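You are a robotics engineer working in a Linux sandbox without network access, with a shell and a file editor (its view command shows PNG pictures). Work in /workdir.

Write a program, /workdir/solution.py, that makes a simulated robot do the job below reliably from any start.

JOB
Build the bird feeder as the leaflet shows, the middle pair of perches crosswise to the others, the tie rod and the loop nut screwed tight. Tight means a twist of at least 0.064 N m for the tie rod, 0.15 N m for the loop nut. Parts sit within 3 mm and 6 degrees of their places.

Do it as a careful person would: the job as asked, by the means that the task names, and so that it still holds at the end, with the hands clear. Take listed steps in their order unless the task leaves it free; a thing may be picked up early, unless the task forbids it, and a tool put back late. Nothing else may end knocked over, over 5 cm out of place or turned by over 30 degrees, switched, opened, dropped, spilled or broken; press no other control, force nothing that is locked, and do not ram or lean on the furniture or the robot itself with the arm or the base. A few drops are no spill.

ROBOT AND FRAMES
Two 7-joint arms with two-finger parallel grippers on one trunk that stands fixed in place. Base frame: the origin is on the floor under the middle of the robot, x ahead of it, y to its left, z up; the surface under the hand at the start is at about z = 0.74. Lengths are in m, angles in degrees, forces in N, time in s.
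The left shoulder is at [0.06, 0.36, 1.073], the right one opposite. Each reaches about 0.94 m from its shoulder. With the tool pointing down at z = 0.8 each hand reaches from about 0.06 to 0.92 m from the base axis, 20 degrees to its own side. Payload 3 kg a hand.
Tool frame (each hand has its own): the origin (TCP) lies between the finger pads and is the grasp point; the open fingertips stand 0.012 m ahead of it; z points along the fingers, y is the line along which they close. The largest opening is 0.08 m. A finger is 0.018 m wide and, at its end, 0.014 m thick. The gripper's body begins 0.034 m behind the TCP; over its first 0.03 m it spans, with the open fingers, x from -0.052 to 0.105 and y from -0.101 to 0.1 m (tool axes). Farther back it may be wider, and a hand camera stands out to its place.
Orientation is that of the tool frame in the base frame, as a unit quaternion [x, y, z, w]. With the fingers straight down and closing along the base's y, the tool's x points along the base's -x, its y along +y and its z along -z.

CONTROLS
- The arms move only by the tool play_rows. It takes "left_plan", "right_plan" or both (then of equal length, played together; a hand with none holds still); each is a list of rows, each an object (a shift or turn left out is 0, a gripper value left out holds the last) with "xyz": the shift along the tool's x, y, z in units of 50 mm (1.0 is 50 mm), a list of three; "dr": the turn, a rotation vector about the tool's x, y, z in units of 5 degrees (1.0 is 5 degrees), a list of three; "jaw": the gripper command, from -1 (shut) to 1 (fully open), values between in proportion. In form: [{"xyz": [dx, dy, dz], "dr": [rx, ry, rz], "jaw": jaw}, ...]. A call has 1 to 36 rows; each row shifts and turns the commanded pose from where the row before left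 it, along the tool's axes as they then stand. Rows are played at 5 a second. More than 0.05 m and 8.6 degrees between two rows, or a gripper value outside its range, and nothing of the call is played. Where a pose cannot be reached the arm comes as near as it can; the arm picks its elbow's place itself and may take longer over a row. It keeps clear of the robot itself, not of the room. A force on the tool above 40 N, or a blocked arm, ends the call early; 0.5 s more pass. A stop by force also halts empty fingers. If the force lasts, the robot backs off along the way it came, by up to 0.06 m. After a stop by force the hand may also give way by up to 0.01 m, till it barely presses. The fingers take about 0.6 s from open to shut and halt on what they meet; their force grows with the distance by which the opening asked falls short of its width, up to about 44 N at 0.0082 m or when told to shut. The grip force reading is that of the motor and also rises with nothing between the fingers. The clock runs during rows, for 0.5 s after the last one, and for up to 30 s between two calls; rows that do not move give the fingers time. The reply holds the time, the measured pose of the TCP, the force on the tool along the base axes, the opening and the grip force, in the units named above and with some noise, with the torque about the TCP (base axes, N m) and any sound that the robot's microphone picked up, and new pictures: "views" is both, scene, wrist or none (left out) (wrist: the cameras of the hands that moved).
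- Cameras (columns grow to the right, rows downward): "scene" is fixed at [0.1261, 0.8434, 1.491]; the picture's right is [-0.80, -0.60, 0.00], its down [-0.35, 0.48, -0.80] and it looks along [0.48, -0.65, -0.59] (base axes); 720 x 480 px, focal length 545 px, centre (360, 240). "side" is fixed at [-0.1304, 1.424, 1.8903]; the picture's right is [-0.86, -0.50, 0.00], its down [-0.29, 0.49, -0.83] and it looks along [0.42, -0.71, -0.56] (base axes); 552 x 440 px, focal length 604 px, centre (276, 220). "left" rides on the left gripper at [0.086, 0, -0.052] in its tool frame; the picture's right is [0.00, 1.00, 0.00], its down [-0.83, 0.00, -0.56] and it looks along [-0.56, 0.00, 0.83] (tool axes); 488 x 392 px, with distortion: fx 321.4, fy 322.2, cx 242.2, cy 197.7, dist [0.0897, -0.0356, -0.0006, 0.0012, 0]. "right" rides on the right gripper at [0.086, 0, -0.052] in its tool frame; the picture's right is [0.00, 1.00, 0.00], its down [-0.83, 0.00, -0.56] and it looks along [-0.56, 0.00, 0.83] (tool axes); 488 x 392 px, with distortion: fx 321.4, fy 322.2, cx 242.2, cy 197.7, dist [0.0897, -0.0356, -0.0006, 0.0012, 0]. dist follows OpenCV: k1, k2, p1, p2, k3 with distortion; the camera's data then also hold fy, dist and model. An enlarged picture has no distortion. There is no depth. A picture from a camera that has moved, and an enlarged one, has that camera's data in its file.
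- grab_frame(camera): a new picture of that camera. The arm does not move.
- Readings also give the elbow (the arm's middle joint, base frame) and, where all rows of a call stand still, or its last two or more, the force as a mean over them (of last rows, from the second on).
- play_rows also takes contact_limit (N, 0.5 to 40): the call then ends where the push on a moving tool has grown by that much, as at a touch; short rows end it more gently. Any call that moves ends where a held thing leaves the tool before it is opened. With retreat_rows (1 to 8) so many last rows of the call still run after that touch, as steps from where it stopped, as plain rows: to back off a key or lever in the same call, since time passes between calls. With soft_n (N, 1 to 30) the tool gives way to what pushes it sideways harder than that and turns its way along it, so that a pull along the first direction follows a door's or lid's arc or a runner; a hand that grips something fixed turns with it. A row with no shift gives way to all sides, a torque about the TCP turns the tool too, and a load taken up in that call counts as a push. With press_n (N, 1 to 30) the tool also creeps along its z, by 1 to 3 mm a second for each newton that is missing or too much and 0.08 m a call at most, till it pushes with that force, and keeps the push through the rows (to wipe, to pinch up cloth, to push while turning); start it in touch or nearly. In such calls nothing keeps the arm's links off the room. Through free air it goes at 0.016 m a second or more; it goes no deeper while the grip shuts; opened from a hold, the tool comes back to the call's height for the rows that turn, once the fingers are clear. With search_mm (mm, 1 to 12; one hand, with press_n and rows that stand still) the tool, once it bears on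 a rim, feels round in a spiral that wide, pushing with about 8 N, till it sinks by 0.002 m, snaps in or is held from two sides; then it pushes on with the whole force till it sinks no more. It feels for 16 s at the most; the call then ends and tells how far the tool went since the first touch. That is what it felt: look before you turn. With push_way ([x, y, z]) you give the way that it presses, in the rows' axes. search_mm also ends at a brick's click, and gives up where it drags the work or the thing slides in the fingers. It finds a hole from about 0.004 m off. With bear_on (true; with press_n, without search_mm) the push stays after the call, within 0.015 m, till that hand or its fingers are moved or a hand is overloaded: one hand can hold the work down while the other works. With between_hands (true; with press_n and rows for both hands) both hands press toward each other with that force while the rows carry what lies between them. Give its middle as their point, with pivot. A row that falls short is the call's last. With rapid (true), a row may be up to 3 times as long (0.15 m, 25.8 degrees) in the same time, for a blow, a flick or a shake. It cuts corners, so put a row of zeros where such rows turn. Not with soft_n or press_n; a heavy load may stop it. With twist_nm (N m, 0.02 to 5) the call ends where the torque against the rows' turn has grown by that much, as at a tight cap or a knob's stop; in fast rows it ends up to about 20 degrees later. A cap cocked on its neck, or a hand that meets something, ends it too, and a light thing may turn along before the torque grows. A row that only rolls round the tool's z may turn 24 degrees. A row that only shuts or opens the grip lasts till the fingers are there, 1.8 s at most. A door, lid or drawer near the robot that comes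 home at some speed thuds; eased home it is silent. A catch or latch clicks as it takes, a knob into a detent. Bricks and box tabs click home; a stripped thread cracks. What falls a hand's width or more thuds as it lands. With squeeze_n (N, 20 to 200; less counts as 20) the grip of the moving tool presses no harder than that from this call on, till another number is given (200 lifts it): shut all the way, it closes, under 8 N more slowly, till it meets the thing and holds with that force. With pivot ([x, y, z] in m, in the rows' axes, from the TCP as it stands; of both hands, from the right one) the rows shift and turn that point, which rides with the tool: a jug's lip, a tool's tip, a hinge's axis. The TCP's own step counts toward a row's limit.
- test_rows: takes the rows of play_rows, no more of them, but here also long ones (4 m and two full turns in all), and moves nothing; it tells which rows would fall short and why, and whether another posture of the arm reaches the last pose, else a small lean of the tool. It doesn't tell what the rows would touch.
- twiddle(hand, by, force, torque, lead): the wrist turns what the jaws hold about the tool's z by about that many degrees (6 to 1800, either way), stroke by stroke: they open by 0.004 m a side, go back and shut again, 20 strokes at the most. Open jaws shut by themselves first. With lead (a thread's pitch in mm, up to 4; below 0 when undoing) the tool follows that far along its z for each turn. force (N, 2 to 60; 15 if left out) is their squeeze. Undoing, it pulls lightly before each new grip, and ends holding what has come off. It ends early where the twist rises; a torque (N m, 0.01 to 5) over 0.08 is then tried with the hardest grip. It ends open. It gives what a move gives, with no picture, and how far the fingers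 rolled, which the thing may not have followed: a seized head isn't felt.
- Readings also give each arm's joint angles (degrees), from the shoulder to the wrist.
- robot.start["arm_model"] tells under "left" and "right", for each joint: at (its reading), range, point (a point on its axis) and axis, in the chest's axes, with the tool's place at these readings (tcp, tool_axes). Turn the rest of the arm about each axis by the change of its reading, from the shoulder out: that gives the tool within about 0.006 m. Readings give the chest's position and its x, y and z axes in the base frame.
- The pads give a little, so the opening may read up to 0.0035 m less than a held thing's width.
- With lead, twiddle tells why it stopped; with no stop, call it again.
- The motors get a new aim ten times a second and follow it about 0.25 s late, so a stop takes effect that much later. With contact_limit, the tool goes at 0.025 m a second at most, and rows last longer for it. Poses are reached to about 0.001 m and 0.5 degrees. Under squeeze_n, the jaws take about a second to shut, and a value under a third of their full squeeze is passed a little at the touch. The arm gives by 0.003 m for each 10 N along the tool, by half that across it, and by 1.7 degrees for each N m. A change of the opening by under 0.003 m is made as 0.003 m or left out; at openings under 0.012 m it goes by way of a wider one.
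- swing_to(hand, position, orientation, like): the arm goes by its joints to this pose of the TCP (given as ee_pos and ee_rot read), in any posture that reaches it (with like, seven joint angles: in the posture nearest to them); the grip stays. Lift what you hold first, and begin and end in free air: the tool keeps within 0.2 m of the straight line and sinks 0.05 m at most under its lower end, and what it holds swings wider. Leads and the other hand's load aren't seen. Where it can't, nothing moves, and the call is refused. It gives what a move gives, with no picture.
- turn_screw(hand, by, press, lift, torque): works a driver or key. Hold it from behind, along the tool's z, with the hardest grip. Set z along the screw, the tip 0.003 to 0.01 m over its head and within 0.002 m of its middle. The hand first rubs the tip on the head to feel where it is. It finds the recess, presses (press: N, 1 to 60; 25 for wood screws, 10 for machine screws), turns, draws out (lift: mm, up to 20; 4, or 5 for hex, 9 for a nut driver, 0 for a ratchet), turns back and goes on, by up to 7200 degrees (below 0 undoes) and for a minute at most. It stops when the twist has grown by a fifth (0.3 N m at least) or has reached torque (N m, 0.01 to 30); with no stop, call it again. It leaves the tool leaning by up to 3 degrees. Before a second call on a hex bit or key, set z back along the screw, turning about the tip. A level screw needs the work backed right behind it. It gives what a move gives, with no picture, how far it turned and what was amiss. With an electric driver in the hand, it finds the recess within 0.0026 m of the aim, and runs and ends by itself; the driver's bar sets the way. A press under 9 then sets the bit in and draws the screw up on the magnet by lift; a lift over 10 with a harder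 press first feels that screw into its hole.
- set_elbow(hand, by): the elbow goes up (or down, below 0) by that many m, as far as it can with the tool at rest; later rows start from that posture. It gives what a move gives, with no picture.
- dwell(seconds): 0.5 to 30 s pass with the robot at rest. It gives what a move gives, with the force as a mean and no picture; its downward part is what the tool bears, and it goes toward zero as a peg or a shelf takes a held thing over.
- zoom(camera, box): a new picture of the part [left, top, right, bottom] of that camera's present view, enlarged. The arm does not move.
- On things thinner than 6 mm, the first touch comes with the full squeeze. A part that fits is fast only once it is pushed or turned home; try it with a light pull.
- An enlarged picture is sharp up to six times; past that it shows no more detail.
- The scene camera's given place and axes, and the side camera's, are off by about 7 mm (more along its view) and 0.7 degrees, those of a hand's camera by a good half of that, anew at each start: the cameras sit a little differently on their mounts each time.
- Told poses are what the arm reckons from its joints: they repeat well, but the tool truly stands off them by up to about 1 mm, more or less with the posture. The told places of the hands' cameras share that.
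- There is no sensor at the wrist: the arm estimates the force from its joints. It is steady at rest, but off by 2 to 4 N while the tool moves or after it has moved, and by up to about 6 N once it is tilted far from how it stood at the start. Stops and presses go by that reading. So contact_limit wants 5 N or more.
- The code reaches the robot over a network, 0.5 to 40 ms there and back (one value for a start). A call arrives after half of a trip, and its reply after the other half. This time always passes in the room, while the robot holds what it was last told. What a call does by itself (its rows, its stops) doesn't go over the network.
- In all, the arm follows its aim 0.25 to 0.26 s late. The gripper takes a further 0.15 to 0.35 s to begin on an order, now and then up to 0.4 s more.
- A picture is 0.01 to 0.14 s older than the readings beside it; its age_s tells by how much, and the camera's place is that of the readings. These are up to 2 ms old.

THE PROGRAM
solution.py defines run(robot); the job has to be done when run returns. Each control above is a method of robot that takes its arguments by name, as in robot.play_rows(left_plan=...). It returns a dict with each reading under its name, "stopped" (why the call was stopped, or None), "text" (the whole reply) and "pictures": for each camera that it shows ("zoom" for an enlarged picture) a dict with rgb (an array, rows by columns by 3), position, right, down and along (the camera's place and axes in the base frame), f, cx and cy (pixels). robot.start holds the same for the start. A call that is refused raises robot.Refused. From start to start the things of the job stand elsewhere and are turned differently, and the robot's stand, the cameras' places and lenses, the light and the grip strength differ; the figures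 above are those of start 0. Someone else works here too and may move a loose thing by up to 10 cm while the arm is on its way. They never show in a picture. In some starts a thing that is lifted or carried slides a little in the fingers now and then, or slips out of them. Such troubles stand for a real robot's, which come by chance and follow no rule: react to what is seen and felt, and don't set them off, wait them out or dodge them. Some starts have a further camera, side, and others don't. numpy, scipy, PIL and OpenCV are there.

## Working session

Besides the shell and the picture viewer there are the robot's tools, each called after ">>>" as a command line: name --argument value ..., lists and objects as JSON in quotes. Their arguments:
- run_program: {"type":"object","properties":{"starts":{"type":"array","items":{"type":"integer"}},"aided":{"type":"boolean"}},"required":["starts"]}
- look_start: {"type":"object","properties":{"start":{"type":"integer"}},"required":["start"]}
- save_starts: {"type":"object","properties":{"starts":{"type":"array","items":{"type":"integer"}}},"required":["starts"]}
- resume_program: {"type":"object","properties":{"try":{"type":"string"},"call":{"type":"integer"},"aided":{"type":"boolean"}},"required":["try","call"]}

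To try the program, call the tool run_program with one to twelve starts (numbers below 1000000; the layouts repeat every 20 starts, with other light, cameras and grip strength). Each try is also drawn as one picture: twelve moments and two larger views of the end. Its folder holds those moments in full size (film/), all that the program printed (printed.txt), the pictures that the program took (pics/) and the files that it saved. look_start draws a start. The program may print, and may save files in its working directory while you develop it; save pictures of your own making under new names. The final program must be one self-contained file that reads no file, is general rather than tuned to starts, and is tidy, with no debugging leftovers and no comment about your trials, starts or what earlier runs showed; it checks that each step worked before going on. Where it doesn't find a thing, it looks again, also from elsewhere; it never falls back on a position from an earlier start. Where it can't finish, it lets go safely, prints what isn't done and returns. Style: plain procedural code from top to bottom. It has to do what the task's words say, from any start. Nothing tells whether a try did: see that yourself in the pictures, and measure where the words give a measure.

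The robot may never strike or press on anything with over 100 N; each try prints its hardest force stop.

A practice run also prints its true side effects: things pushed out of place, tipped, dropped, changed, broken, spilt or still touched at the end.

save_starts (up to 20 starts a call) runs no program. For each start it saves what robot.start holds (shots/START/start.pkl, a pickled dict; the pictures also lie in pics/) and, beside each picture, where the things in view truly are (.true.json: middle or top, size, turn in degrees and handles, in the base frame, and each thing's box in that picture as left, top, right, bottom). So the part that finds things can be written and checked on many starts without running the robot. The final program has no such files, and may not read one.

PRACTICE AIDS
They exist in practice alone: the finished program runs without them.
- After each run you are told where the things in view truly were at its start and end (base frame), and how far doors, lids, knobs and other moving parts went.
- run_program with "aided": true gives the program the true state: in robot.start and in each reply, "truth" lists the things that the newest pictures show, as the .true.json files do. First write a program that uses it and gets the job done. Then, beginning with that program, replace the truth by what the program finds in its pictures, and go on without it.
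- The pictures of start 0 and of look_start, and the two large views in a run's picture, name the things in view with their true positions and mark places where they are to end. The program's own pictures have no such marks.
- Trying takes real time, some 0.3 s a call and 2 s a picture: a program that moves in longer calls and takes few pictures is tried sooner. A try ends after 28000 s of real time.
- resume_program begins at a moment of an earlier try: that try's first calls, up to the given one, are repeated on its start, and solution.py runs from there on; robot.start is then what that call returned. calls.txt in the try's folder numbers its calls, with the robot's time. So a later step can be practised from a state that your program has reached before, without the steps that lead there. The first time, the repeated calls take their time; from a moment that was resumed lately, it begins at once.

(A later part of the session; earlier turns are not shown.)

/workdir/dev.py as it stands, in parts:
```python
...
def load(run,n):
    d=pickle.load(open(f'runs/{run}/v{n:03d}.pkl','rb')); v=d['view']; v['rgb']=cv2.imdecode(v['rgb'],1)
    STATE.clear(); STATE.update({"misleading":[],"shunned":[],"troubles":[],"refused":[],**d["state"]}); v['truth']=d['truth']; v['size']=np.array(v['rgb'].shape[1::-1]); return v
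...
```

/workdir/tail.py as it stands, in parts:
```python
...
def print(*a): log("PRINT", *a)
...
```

```bash
cd /workdir; uniq -c runs/048_start615/printed.txt | head -20; cat > lp.py <<'EOF'
import glob,json,sys,numpy as np
fs=sorted(glob.glob(f'/workdir/runs/{sys.argv[1]}/pics/*zoom.json'),key=lambda p:int(p.split('/')[-1].split('_')[0]))
for f in fs:
    n=int(f.split('/')[-1].split('_')[0])
    if int(sys.argv[2])<=n<=int(sys.argv[3]): c=json.load(open(f)); print(f"{n}:({c['position'][0]:.2f},{c['position'][1]:.2f},{c['position'][2]:.2f})f{c['f']:.0f}",end=' ')
print()
EOF
python3 lp.py 048_start611 540 860; cat src/60_look.py
```

```text
      1 Fitting the perch: the perch can't be fitted as it was held.
      1 Fitting the block: the block doesn't sit in the fingers as it should.
      2 Going by the last look: the block doesn't sit in the fingers as it should
      1 Fitting the block: the block can't be fitted as it was held.
      1 Fitting the perch: the perch has slipped out of the fingers.
      1 Fitting the block: the block has slipped out of the fingers.
      1 Fitting the tube: the tube has slipped out of the fingers.
     18 Trying another posture: the left arm finds no clear way
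      1 Fitting the tube: no tube is to be seen.
      8 Trying another posture: the left arm finds no clear way
      1 Fitting the tube: no tube is to be seen.
      3 Trying another posture: the left arm finds no clear way
      1 Fitting the tube: no tube is to be seen.
      8 Trying another posture: the left arm finds no clear way
      1 Fitting the tube: no tube is to be seen.
     24 Trying another posture: the left arm finds no clear way
      1 Fitting the tube: no tube can be had in a grip that fits.
     12 Trying another posture: the left arm finds no clear way
      1 Fitting the tube: no tube is to be seen.
      8 Trying another posture: the left arm finds no clear way
542:(0.32,0.17,1.15)f421 552:(0.44,0.19,1.14)f396 557:(0.39,-0.17,0.87)f762 564:(0.40,-0.17,0.87)f783 572:(0.52,0.04,0.90)f666 573:(0.61,0.39,0.96)f910 575:(0.52,0.04,0.90)f648 576:(0.61,0.39,0.96)f907 587:(0.61,0.39,0.96)f909 588:(0.52,0.04,0.96)f498 592:(0.59,0.42,1.02)f331 595:(0.54,0.44,0.84)f658 601:(0.54,0.42,0.84)f619 606:(0.46,0.22,1.09)f403 607:(0.46,0.22,1.09)f1465 610:(0.46,0.22,0.91)f334 612:(0.46,0.22,0.91)f341 623:(0.47,0.24,0.97)f489 626:(0.52,0.36,1.02)f331 629:(0.54,0.27,0.84)f610 637:(0.52,0.27,0.84)f545 641:(0.50,0.05,1.08)f461 642:(0.50,0.05,1.08)f1466 646:(0.50,0.05,0.95)f352 657:(0.51,0.04,1.01)f507 660:(0.63,0.28,0.99)f331 666:(0.43,0.28,0.84)f667 674:(0.44,0.26,0.84)f840 687:(0.52,0.04,0.98)f645 688:(0.49,-0.24,1.03)f934 690:(0.51,0.04,0.98)f626 691:(0.49,-0.24,1.03)f955 702:(0.52,0.03,1.04)f487 703:(0.49,-0.24,1.03)f1064 707:(0.45,-0.26,1.03)f331 711:(0.56,-0.20,0.91)f793 717:(0.56,-0.20,0.91)f539 728:(0.47,0.31,0.97)f331 733:(0.32,0.17,1.15)f419 743:(0.47,0.16,1.14)f397 747:(0.59,0.20,0.84)f668 753:(0.58,0.22,0.84)f840 759:(0.53,0.18,0.98)f653 760:(0.59,-0.05,1.00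)f720 762:(0.52,0.18,0.98)f623 763:(0.59,-0.05,1.00)f735 766:(0.52,0.18,0.99)f600 767:(0.59,-0.05,1.00)f738 778:(0.53,0.19,1.05)f482 779:(0.59,-0.05,1.00)f744 783:(0.46,0.54,1.02)f331 786:(0.50,0.51,0.84)f655 791:(0.48,0.50,0.84)f619 795:(0.50,0.17,1.09)f405 796:(0.50,0.17,1.09)f1464 799:(0.50,0.17,0.99)f331 801:(0.50,0.17,0.99)f331 812:(0.52,0.18,1.05)f487 816:(0.25,-0.14,1.08)f331 821:(0.36,-0.02,0.92)f549 831:(0.39,0.33,1.29)f331 833:(0.54,0.20,1.22)f331 836:(0.25,-0.14,1.08)f331 838:(0.47,-0.18,1.14)f331 840:(0.47,-0.12,1.05)f331 843:(0.40,-0.07,0.92)f574 849:(0.40,-0.08,0.91)f348 858:(0.36,0.12,1.16)f335 859:(0.36,0.12,1.16)f1484 860:(0.36,0.12,1.16)f927 
# ---------------------------------------------------------------- looking with the hand cameras

SEEN = 0.33         # the share of a thing's edges that a picture has to show
CLEARLY = 0.48      # the same for a built part that another one is lined up by


def hand_screens(hand, place, count=None):
    """The triangles of the first of a hand's boxes, a little enlarged, with the tool at a pose."""
    boxes = [(frame, half + (2 * MM, 0, 3 * MM)) for frame, half in hand_boxes(gap(hand))[:count]]
    return apply(place, box_triangles(boxes))


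def view_from(hand, place):
    """What a hand's camera takes in with the tool at a pose, without a picture."""
    focal, centre, size = STATE["lens", hand]
    screens = np.concatenate([hand_screens(hand, place, 6), hand_screens(other(hand), tool_pose(other(hand)))])
    return {"pose": place @ CAMERA @ STATE["mount", hand], "f": focal, "centre": centre, "size": size, "hand": hand,
            "screens": screens}


def photograph(robot, hand, points=None):
    """A view without distortion from a hand's camera: of all that it sees, or enlarged round some points."""
    view = view_from(hand, tool_pose(hand))
    size = view["size"]
    middle, half = size / 2, size / 2
    if points is not None:
        pixels = project(view, points)[0]
        low, high = np.clip(pixels.min(0), 0, size), np.clip(pixels.max(0), 0, size)
        half = size / 2 * np.clip(np.max((high - low + 24) / size) * 1.15, 0.22, 1.0)
        middle = np.clip((low + high) / 2, half, size - half)
    picture = robot.zoom(camera=hand, box=np.r_[middle - half, middle + half].tolist())["pictures"]["zoom"]
    axes = Rotation.from_matrix(np.array([picture["right"], picture["down"], picture["along"]]).T).as_matrix()
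    told = pose(picture["position"], axes)
    view.update(rgb=picture["rgb"], f=picture["f"], centre=np.array([picture["cx"], picture["cy"]]) - 0.5,
                size=np.array(picture["rgb"].shape[1::-1]), told=told, pose=told @ STATE["mount", hand])
    return view


def corners_of(things):
    return np.concatenate([apply(thing["pose"], SHAPES[thing["kind"]]["corners"]) for thing in things])


def joined(things, frame):
    """The shapes of some things as one, in a frame."""
    parts = [(SHAPES[thing["kind"]], inverse(frame) @ thing["pose"]) for thing in things]
    return {"triangles": np.concatenate([apply(place, shape["triangles"]) for shape, place in parts]),
            "ends": np.concatenate([apply(place, shape["ends"]) for shape, place in parts]),
            "normals": np.concatenate([shape["normals"] @ place[:3, :3].T for shape, place in parts]),
            "crease": np.concatenate([shape["crease"] for shape, _ in parts])}


def measure(views, things, frame, spread, search):
    """The motion that takes some things, as one, to where the views show them, and the share of edges found.

    spread: how far (mm, degrees) they may be off along and about the frame's axes. search: in mm.
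    """
    others = triangles_of(t for t in STATE["things"] if not any(t is thing for thing in things))
    place, share = fit_edges(views, joined(things, frame), frame, np.multiply(spread, [MM] * 3 + [1] * 3), search * MM,
                             frame[:3, :3], others)
    return place @ inverse(frame), share


def share_shown(views, things):
    """The share of some things' edges that the views show just where the things are thought to be."""
    return measure(views, things, things[0]["pose"], [0.01] * 6, 0)[1]


def move_things(things, motion):
    for thing in things:
        place = motion @ thing["pose"]
        thing["pose"] = pose(place[:3, 3], Rotation.from_matrix(place[:3, :3]).as_matrix())


def free_hands(point):
    """The empty hands, the one nearer to a point first."""
    return [hand for hand in (HANDS if point[1] > 0 else HANDS[::-1]) if not held_by(hand)]


def facing(point, distance, tilt, yaw):
    """A pose of the tool in which its camera faces a point."""
    return shift(*point) @ tool(yaw, tilt) @ shift(*-(CAMERA @ (0, 0, distance, 1))[:3])


def look_at(robot, hands, point, distances, tilts, yaws=range(0, 360, 30), away_from=()):
    """Brings a camera to face a point with nothing high in between, unlike some earlier views; gives its hand.

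    Where no arm reaches such a view, it looks from farther off and more aslant.
    """
    tools = [facing(point, distance, tilt, yaw) for distance in distances for tilt in tilts for yaw in yaws]
    holder = next(filter(held_by, HANDS), None)
    tree, choices = surroundings(extra=arm_cloud(holder, posture(holder), gap(holder)) if holder else None), []
    for hand in hands:
        for cost, number, goal in workable(hand, [[place] for place in tools], hand_boxes(gap(hand)), tree, 0.02):
            eye = (tools[number] @ CAMERA)[:3, 3]
            sight = np.linspace(point + 0.07 * unit(eye - point), eye, 20)
            cost += 2 * (tree.query(sight)[0].min() < 0.02)
            cost += sum(4 * (unit(eye - point) @ unit(view["pose"][:3, 3] - point) > 0.88) for view in away_from)
            choices.append({"hand": hand, "posture": goal,
                            "cost": 0.5 * cost + 2 * detour(hand, goal) + 0.6 * hands.index(hand)})
    if not choices and max(tilts) < 20:
        return look_at(robot, hands, point, np.add(distances, 0.05), np.add(tilts, 15), yaws, away_from)
    return travel_to_first(robot, sorted(choices, key=cost_of))["hand"]


def watching_postures(thing, place):
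    """Postures from which the free hand's camera sees a held part over its place from the side, the best first."""
    holder, hand = thing["hand"], other(thing["hand"])
    options = [(distance, tilt, side * angle, roll) for distance in (0.26, 0.36, 0.48) for tilt in (16, 27, 38)
               for side in (1, -1) for angle in range(45, 136, 15) for roll in (0, 60, -60, 180)]
    tools = [facing(place[:3, 3], distance, tilt, heading(place) + 180 + angle) @ CAMERA @ turn("z", roll)
             @ inverse(CAMERA) for distance, tilt, angle, roll in options]
    arm = arm_cloud(holder, posture(holder), gap(holder))
    tree = surroundings(extra=np.concatenate([arm + offset - 0.015 * UP for offset in 0.04 * BALL[:8]]))
    over = shift(z=0.018) @ place
    screens = np.concatenate([triangles_of(t for t in STATE["things"] if t is not thing),
                              hand_screens(holder, over @ inverse(thing["hold"]))])
    probes, links, choices = apply(over, SHAPES[thing["kind"]]["cloud"]), cKDTree(arm), []
    for cost, number, goal in workable(hand, [[each] for each in tools], hand_boxes(gap(hand)), tree, 0.02, 200):
        view, (distance, _, angle, _) = view_from(hand, tools[number]), options[number]
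        shown = 1 - hidden(view, probes, screens).mean()
        if shown > 0.4 and links.query(np.linspace(place[:3, 3], view["pose"][:3, 3])[25:])[0].min() > 0.025:
            choices.append((0.3 * cost + detour(hand, goal) + distance + abs(abs(angle) - 80) / 90 - 3 * shown, goal))
    return [goal for _, goal in sorted(choices, key=lambda choice: choice[0])]


def post_watcher(robot, thing, place):
    """Brings the free hand's camera to watch a held part go into its place; gives that hand, or None."""
    hand = other(thing["hand"])
    for goal in watching_postures(thing, place)[:3]:
        try:
            swing_there(robot, hand, goal)
            return hand
        except NoRoute as hitch:
            print("Watching from elsewhere:", hitch)
    return None


def view_on(robot, hand, support, points):
    """A view of some points, set right by where it shows a built part, if it does."""
    view = photograph(robot, hand, points)
    motion, share = measure([view], [support], support["pose"], (3, 3, 3, 0.3, 0.3, 0.5), 8)
    if share > CLEARLY:
        view["pose"] = inverse(motion) @ view["pose"]
    return view


def sweep(robot, offset=(0.0, 0.0)):
    """Wide views of the whole table."""
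    views = []
    for hand in free_hands((0, 1)):
        side = 1 if hand == "left" else -1
        set_opening(robot, hand, 0.079)
        for x, y in ((0.68, 0.14), (0.68, 0.42), (0.38, 0.46), (0.38, 0.14)):
            try:
                look_at(robot, [hand], np.array([x + offset[0], side * (y + offset[1]), TABLE]), (0.5,), (-28, -14),
                        range(0, 360, 45))
                views.append(photograph(robot, hand))
            except Hitch as hitch:
                print("A view is left out:", hitch)
    return views


def calibrate(hand, views, dish):
    """Finds how the camera sits on its mount, and where the dish is, from views of the dish; tells if they agree."""
    prior = np.diag(1 / np.r_[0.003, 0.003, 0.007, np.radians([0.3, 0.3, 0.3]),
                              0.02, 0.02, 0.0005, np.radians([0.05, 0.05, 5])])
    amounts, guess = np.zeros(12), dish["pose"]
    for size in (0.008, 0.002):
        rows, values = [prior], [-prior @ amounts]
        for view in views:
            spread = (size, size, 1.3 * size, 1, 1, 3)
            place, share = fit_edges([view], SHAPES["dish"], dish["pose"], spread, 1.7 * size)
            if share < 0.5:
                continue
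            matrix = edge_equations(view, place, *edge_samples(view, SHAPES["dish"], place), 1.8)[0]
            spread = np.linalg.inv(matrix.T @ matrix + np.eye(6)) + np.diag(np.r_[[0.0004] * 3, [0.002] * 3] ** 2)
            weights = np.linalg.cholesky(np.linalg.inv(spread)).T
            axes, lever = view["pose"][:3, :3], np.cross(np.eye(3), place[:3, 3] - view["pose"][:3, 3])
            rows.append(weights @ np.block([[-axes, lever @ axes, np.eye(3), np.zeros((3, 3))],
                                            [np.zeros((3, 3)), -axes, np.zeros((3, 3)), np.eye(3)]]))
            values.append(weights @ np.r_[place[:3, 3] - dish["pose"][:3, 3],
                                          rotation_vector(place[:3, :3] @ dish["pose"][:3, :3].T)])
        matrix, offsets = np.vstack(rows), np.concatenate(values)
        change = np.linalg.lstsq(matrix, offsets, rcond=None)[0]
        amounts = amounts + change
        STATE["mount", hand] = twist(amounts[:6])
        dish["pose"] = pose(guess[:3, 3] + amounts[6:9], twist(amounts[6:])[:3, :3] @ guess[:3, :3])
        for view in views:
            view["pose"] = view["told"] @ STATE["mount", hand]
    return len(rows) > 3 and np.abs(matrix @ change - offsets).max() < 6


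def level(place):
    """The pose of a thing that stands upright on the table."""
    return shift(*place[:2, 3], TABLE) @ turn("z", heading(place))


def calibrate_on_dish(robot, hand):
    for _ in range(3):
        dish = find(robot, "dish")[0]
        STATE["mount", hand], dish["pose"], views = np.eye(4), level(dish["pose"]), []
        for yaw, tilt, distance in ((0, -30, 0.33), (90, -5, 0.19), (180, -34, 0.2), (270, -5, 0.19), (0, 10, 0.17)):
            try:
                look_at(robot, [hand], dish["pose"][:3, 3] + 0.02 * UP, (distance, distance + 0.06), (tilt, tilt - 15),
                        (yaw - 30, yaw, yaw + 30))
                views.append(photograph(robot, hand, corners_of([dish])))
            except Hitch as hitch:
                print("A view is left out:", hitch)
        if calibrate(hand, views, dish):
            dish["pose"] = level(dish["pose"])
            return
        STATE["mount", hand] = np.eye(4)
        forget(dish)
    raise Hitch(f"the {hand} camera's views of the dish don't agree")


def search(robot, offset=(0.0, 0.0)):
    """Looks over the whole table for the loose parts, and whether the tie rod is in its stand."""
    views = sweep(robot, offset)
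    for rod in [rod for rod in things_of("rod") if rod.get("standing")]:
        if measure(views, [rod], rod["pose"], (1, 1, 1, 2, 2, 0.01), 12)[1] < 0.38:
            forget(rod)
    for view in views:
        update_things(view)


def find(robot, kind):
    """The loose things of a kind; if none is known, the table is searched, from other places each time."""
    for offset in ((0.0, 0.0), (-0.08, 0.1), (0.08, -0.1), None):
        things = [thing for thing in things_of(kind) if not thing.get("built")]
        if things:
            return things
        if offset:
            search(robot, offset)
    raise Hitch(f"no {kind} is to be seen")


def tell_ends_apart(robot, hand, rod):
    """Finds where the lying tie rod's ends are, and which is which by the lengths of their threads."""
    middle, spread = shift(*SHAPES["rod"]["middle"]), (0.005, 0.005, 0.001, 1, 1, 0.01)
    for reach in (0.06, 0.012):
        views = [photograph(robot, hand, apply(rod["pose"], [(0, 0, z - reach - 0.015), (0, 0, z + reach + 0.015)]))
                 for z in (0.005, 0.28)]
        guesses = [rod["pose"] @ middle @ turn("x", angle) @ inverse(middle) @ shift(z=slide)
                   for angle in (0, 180) for slide in np.arange(-reach, reach + MM, 4 * MM)]
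        rod["pose"] = max(guesses, key=lambda guess: fit_edges(views, SHAPES["rod ends"], guess, spread, 0.004,
                                                               guess[:3, :3])[1])
    rod["rivals"] = []


def find_bore(robot, tube):
    """Finds which way a lying tube runs: its outline is a cube's, but it is clear only along its bore."""
    middle, bore = middle_of("tube", tube["pose"]), tube["pose"][:3, 2]
    yaws = np.degrees(np.arctan2(bore[1], bore[0])) + np.arange(0, 360, 90)
    view = photograph(robot, look_at(robot, free_hands(middle), middle, (0.22, 0.3), (26, 32), yaws))
    clouded = read_mask(view, colour_masks(view)["pale"], middle + 0.002 * BALL)[0].mean() > 0.5
    if clouded == (abs(unit(middle - view["pose"][:3, 3]) @ bore) > 0.5):
        tube["pose"] = shift(*middle) @ turn("z", 90) @ shift(*-middle) @ tube["pose"]
    tube["rivals"] = []


def look_closely(robot, thing):
    """Looks anew, from near by, at what lies where a loose thing was seen."""
    middle = middle_of(thing["kind"], thing["pose"])
    distance = 0.19 + 1.2 * SHAPES[thing["kind"]]["radius"]
    for near in loose_things():
        if np.linalg.norm(middle_of(near["kind"], near["pose"]) - middle) < 0.025:
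            forget(near)
    hand = look_at(robot, free_hands(middle), middle, (distance, distance + 0.05), (-20, -5),
                   away_from=STATE["misleading"][-2:])
    set_opening(robot, hand, 0.079)
    view = photograph(robot, hand)
    update_things(view)
    nearby = [near for near in loose_things() if np.linalg.norm(middle_of(near["kind"], near["pose"]) - middle) < 0.06]
    for near in nearby:
        near["views"] = [view]
        if near["kind"] == "rod":
            tell_ends_apart(robot, hand, near)
        if near["kind"] == "tube" and abs(near["pose"][2, 2]) < 0.5:
            find_bore(robot, near)
    if not any(near["kind"] == thing["kind"] for near in nearby):
        update_things(photograph(robot, look_at(robot, [hand], middle, (0.42, 0.48), (-25, -10), away_from=[view])))


def survey(robot):
    """Finds the leaflet, the rack and the parts, from high over them all, and calibrates the cameras."""
    views = []
    for offset in ((0.0, 0.0), (0.07, -0.08), (-0.07, 0.08)):
        views += sweep(robot, offset)
        if not things_of("leaflet"):
            find_leaflet(views)
        if not things_of("rack"):
            find_rack(views)
        if things_of("leaflet") and things_of("rack"):
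            break
    for view in views:
        update_things(view)
    STATE["floor"] = TABLE + 0.055
    for hand in HANDS[::-1]:
        calibrate_on_dish(robot, hand)
    max(things_of("dish"), key=lambda dish: dish["score"])["built"] = True
    for view in views:
        view["pose"] = view["told"] @ STATE["mount", view["hand"]]
    for rack in things_of("rack"):
        rack["pose"] = level(fit_edges(views, SHAPES["rack"], rack["pose"], (0.01, 0.01, 0.001, 0.2, 0.2, 3), 0.012)[0])
        things_of("rod")[0]["pose"] = rack["pose"] @ shift(z=0.004)
    for thing in loose_things():
        forget(thing)
    for view in views:
        update_things(view)
    STATE["floor"] = TABLE + 0.0015
    likeliest = [thing for kind, number in NUMBERS.items()
                 for thing in sorted(things_of(kind), key=lambda thing: -thing["score"])[:number]]
    STATE["area"] = Delaunay([thing["pose"][:2, 3] for thing in likeliest
                              if thing["score"] > 0.5 or thing.get("built")])


def begin(robot):
    STATE.clear()
    STATE.update(now=robot.start, things=[], shunned=[], misleading=[], troubles=[], refused=[], astray=False,
                 clearings=0, floor=TABLE + ROD_TOP + 0.02, wall=1.0)
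    set_up_arms(robot.start)
    for hand, side in (("left", 1), ("right", -1)):
        picture = robot.start["pictures"][hand]
        centre, size = np.array([picture["cx"], picture["cy"]]), np.array(picture["rgb"].shape[1::-1])
        STATE["lens", hand] = picture["f"], centre, size
        STATE["mount", hand], STATE["trail", hand] = np.eye(4), []
        STATE["home", hand] = reach_paths(hand, [[shift(0.33, 0.58 * side, 1.17) @ tool(0)]], surroundings())[0][0]
```

```bash
cd /workdir && ls && wc -l src/* && md5sum solution.py good_4270.py && ls runs 2>/dev/null | tail -30
```

```text
__pycache__
build.sh
bundle.py
d_arms.py
d_aside.py
d_cock.py
d_drop.py
d_exp.py
d_nut.py
d_rack.py
d_rod.py
d_scatter.py
d_sw.py
d_way.py
dev.py
dims.py
e1.py
e10.py
e2.py
e3.py
e30.py
e31.py
e32.py
e33.py
e34.py
e40.py
e41.py
e42.py
e50.py
e51.py
e52.py
e53.py
e54.py
e55.py
e56.py
ed.py
ends.py
good_4270.py
good_6688.py
kin0.py
lg.sh
lib0.py
lp.py
meas.py
mk.py
mont.py
ov.py
ov.sh
pics
runs
sheet.py
shots
solution.py
src
start0
t1.py
t10.py
t11.py
t12.py
t13.py
t13o.py
t14.py
t15.py
t16.py
t17.py
t18.py
t19.py
t2.py
t20.py
t21.py
t22.py
t23.py
t24.py
t25.py
t26.py
t27.py
t28.py
t29.py
t3.py
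t30.py
t31.py
t32.py
t33.py
t34.py
t35.py
t36.py
t4.py
t40.py
t41.py
t42.py
t43.py
t44.py
t45.py
t46.py
t47.py
t48.py
t49.py
t5.py
t50.py
t51.py
t52.py
t53.py
t54.py
t6.py
t60.py
t61.py
t62.py
t63.py
t64.py
t65.py
t66.py
t7.py
t70.py
t71.py
t72.py
t73.py
t74.py
t75.py
t76.py
t77.py
t78.py
t79.py
t8.py
t80.py
t9.py
tail.py
v
vw.py
    76 src/10_geometry.py
    52 src/20_shapes.py
   123 src/30_parts.py
    45 src/40_hand.py
   245 src/42_arms.py
   180 src/45_moves.py
   162 src/50_edges.py
   315 src/55_find.py
   330 src/60_look.py
   389 src/70_handle.py
   728 src/80_build.py
  2645 total
4270bffba4c8655a0b8feac723a547c2  solution.py
4270bffba4c8655a0b8feac723a547c2  good_4270.py
042_start0
042_start10
042_start13
042_start19
042_start3
042_start6
043_start19
044_start19
045_start19
046_start600
046_start601
046_start602
046_start603
046_start604
046_start605
046_start606
046_start607
046_start608
046_start609
047_start609
048_start610
048_start611
048_start612
048_start613
048_start614
048_start615
048_start616
048_start617
048_start618
048_start619
```

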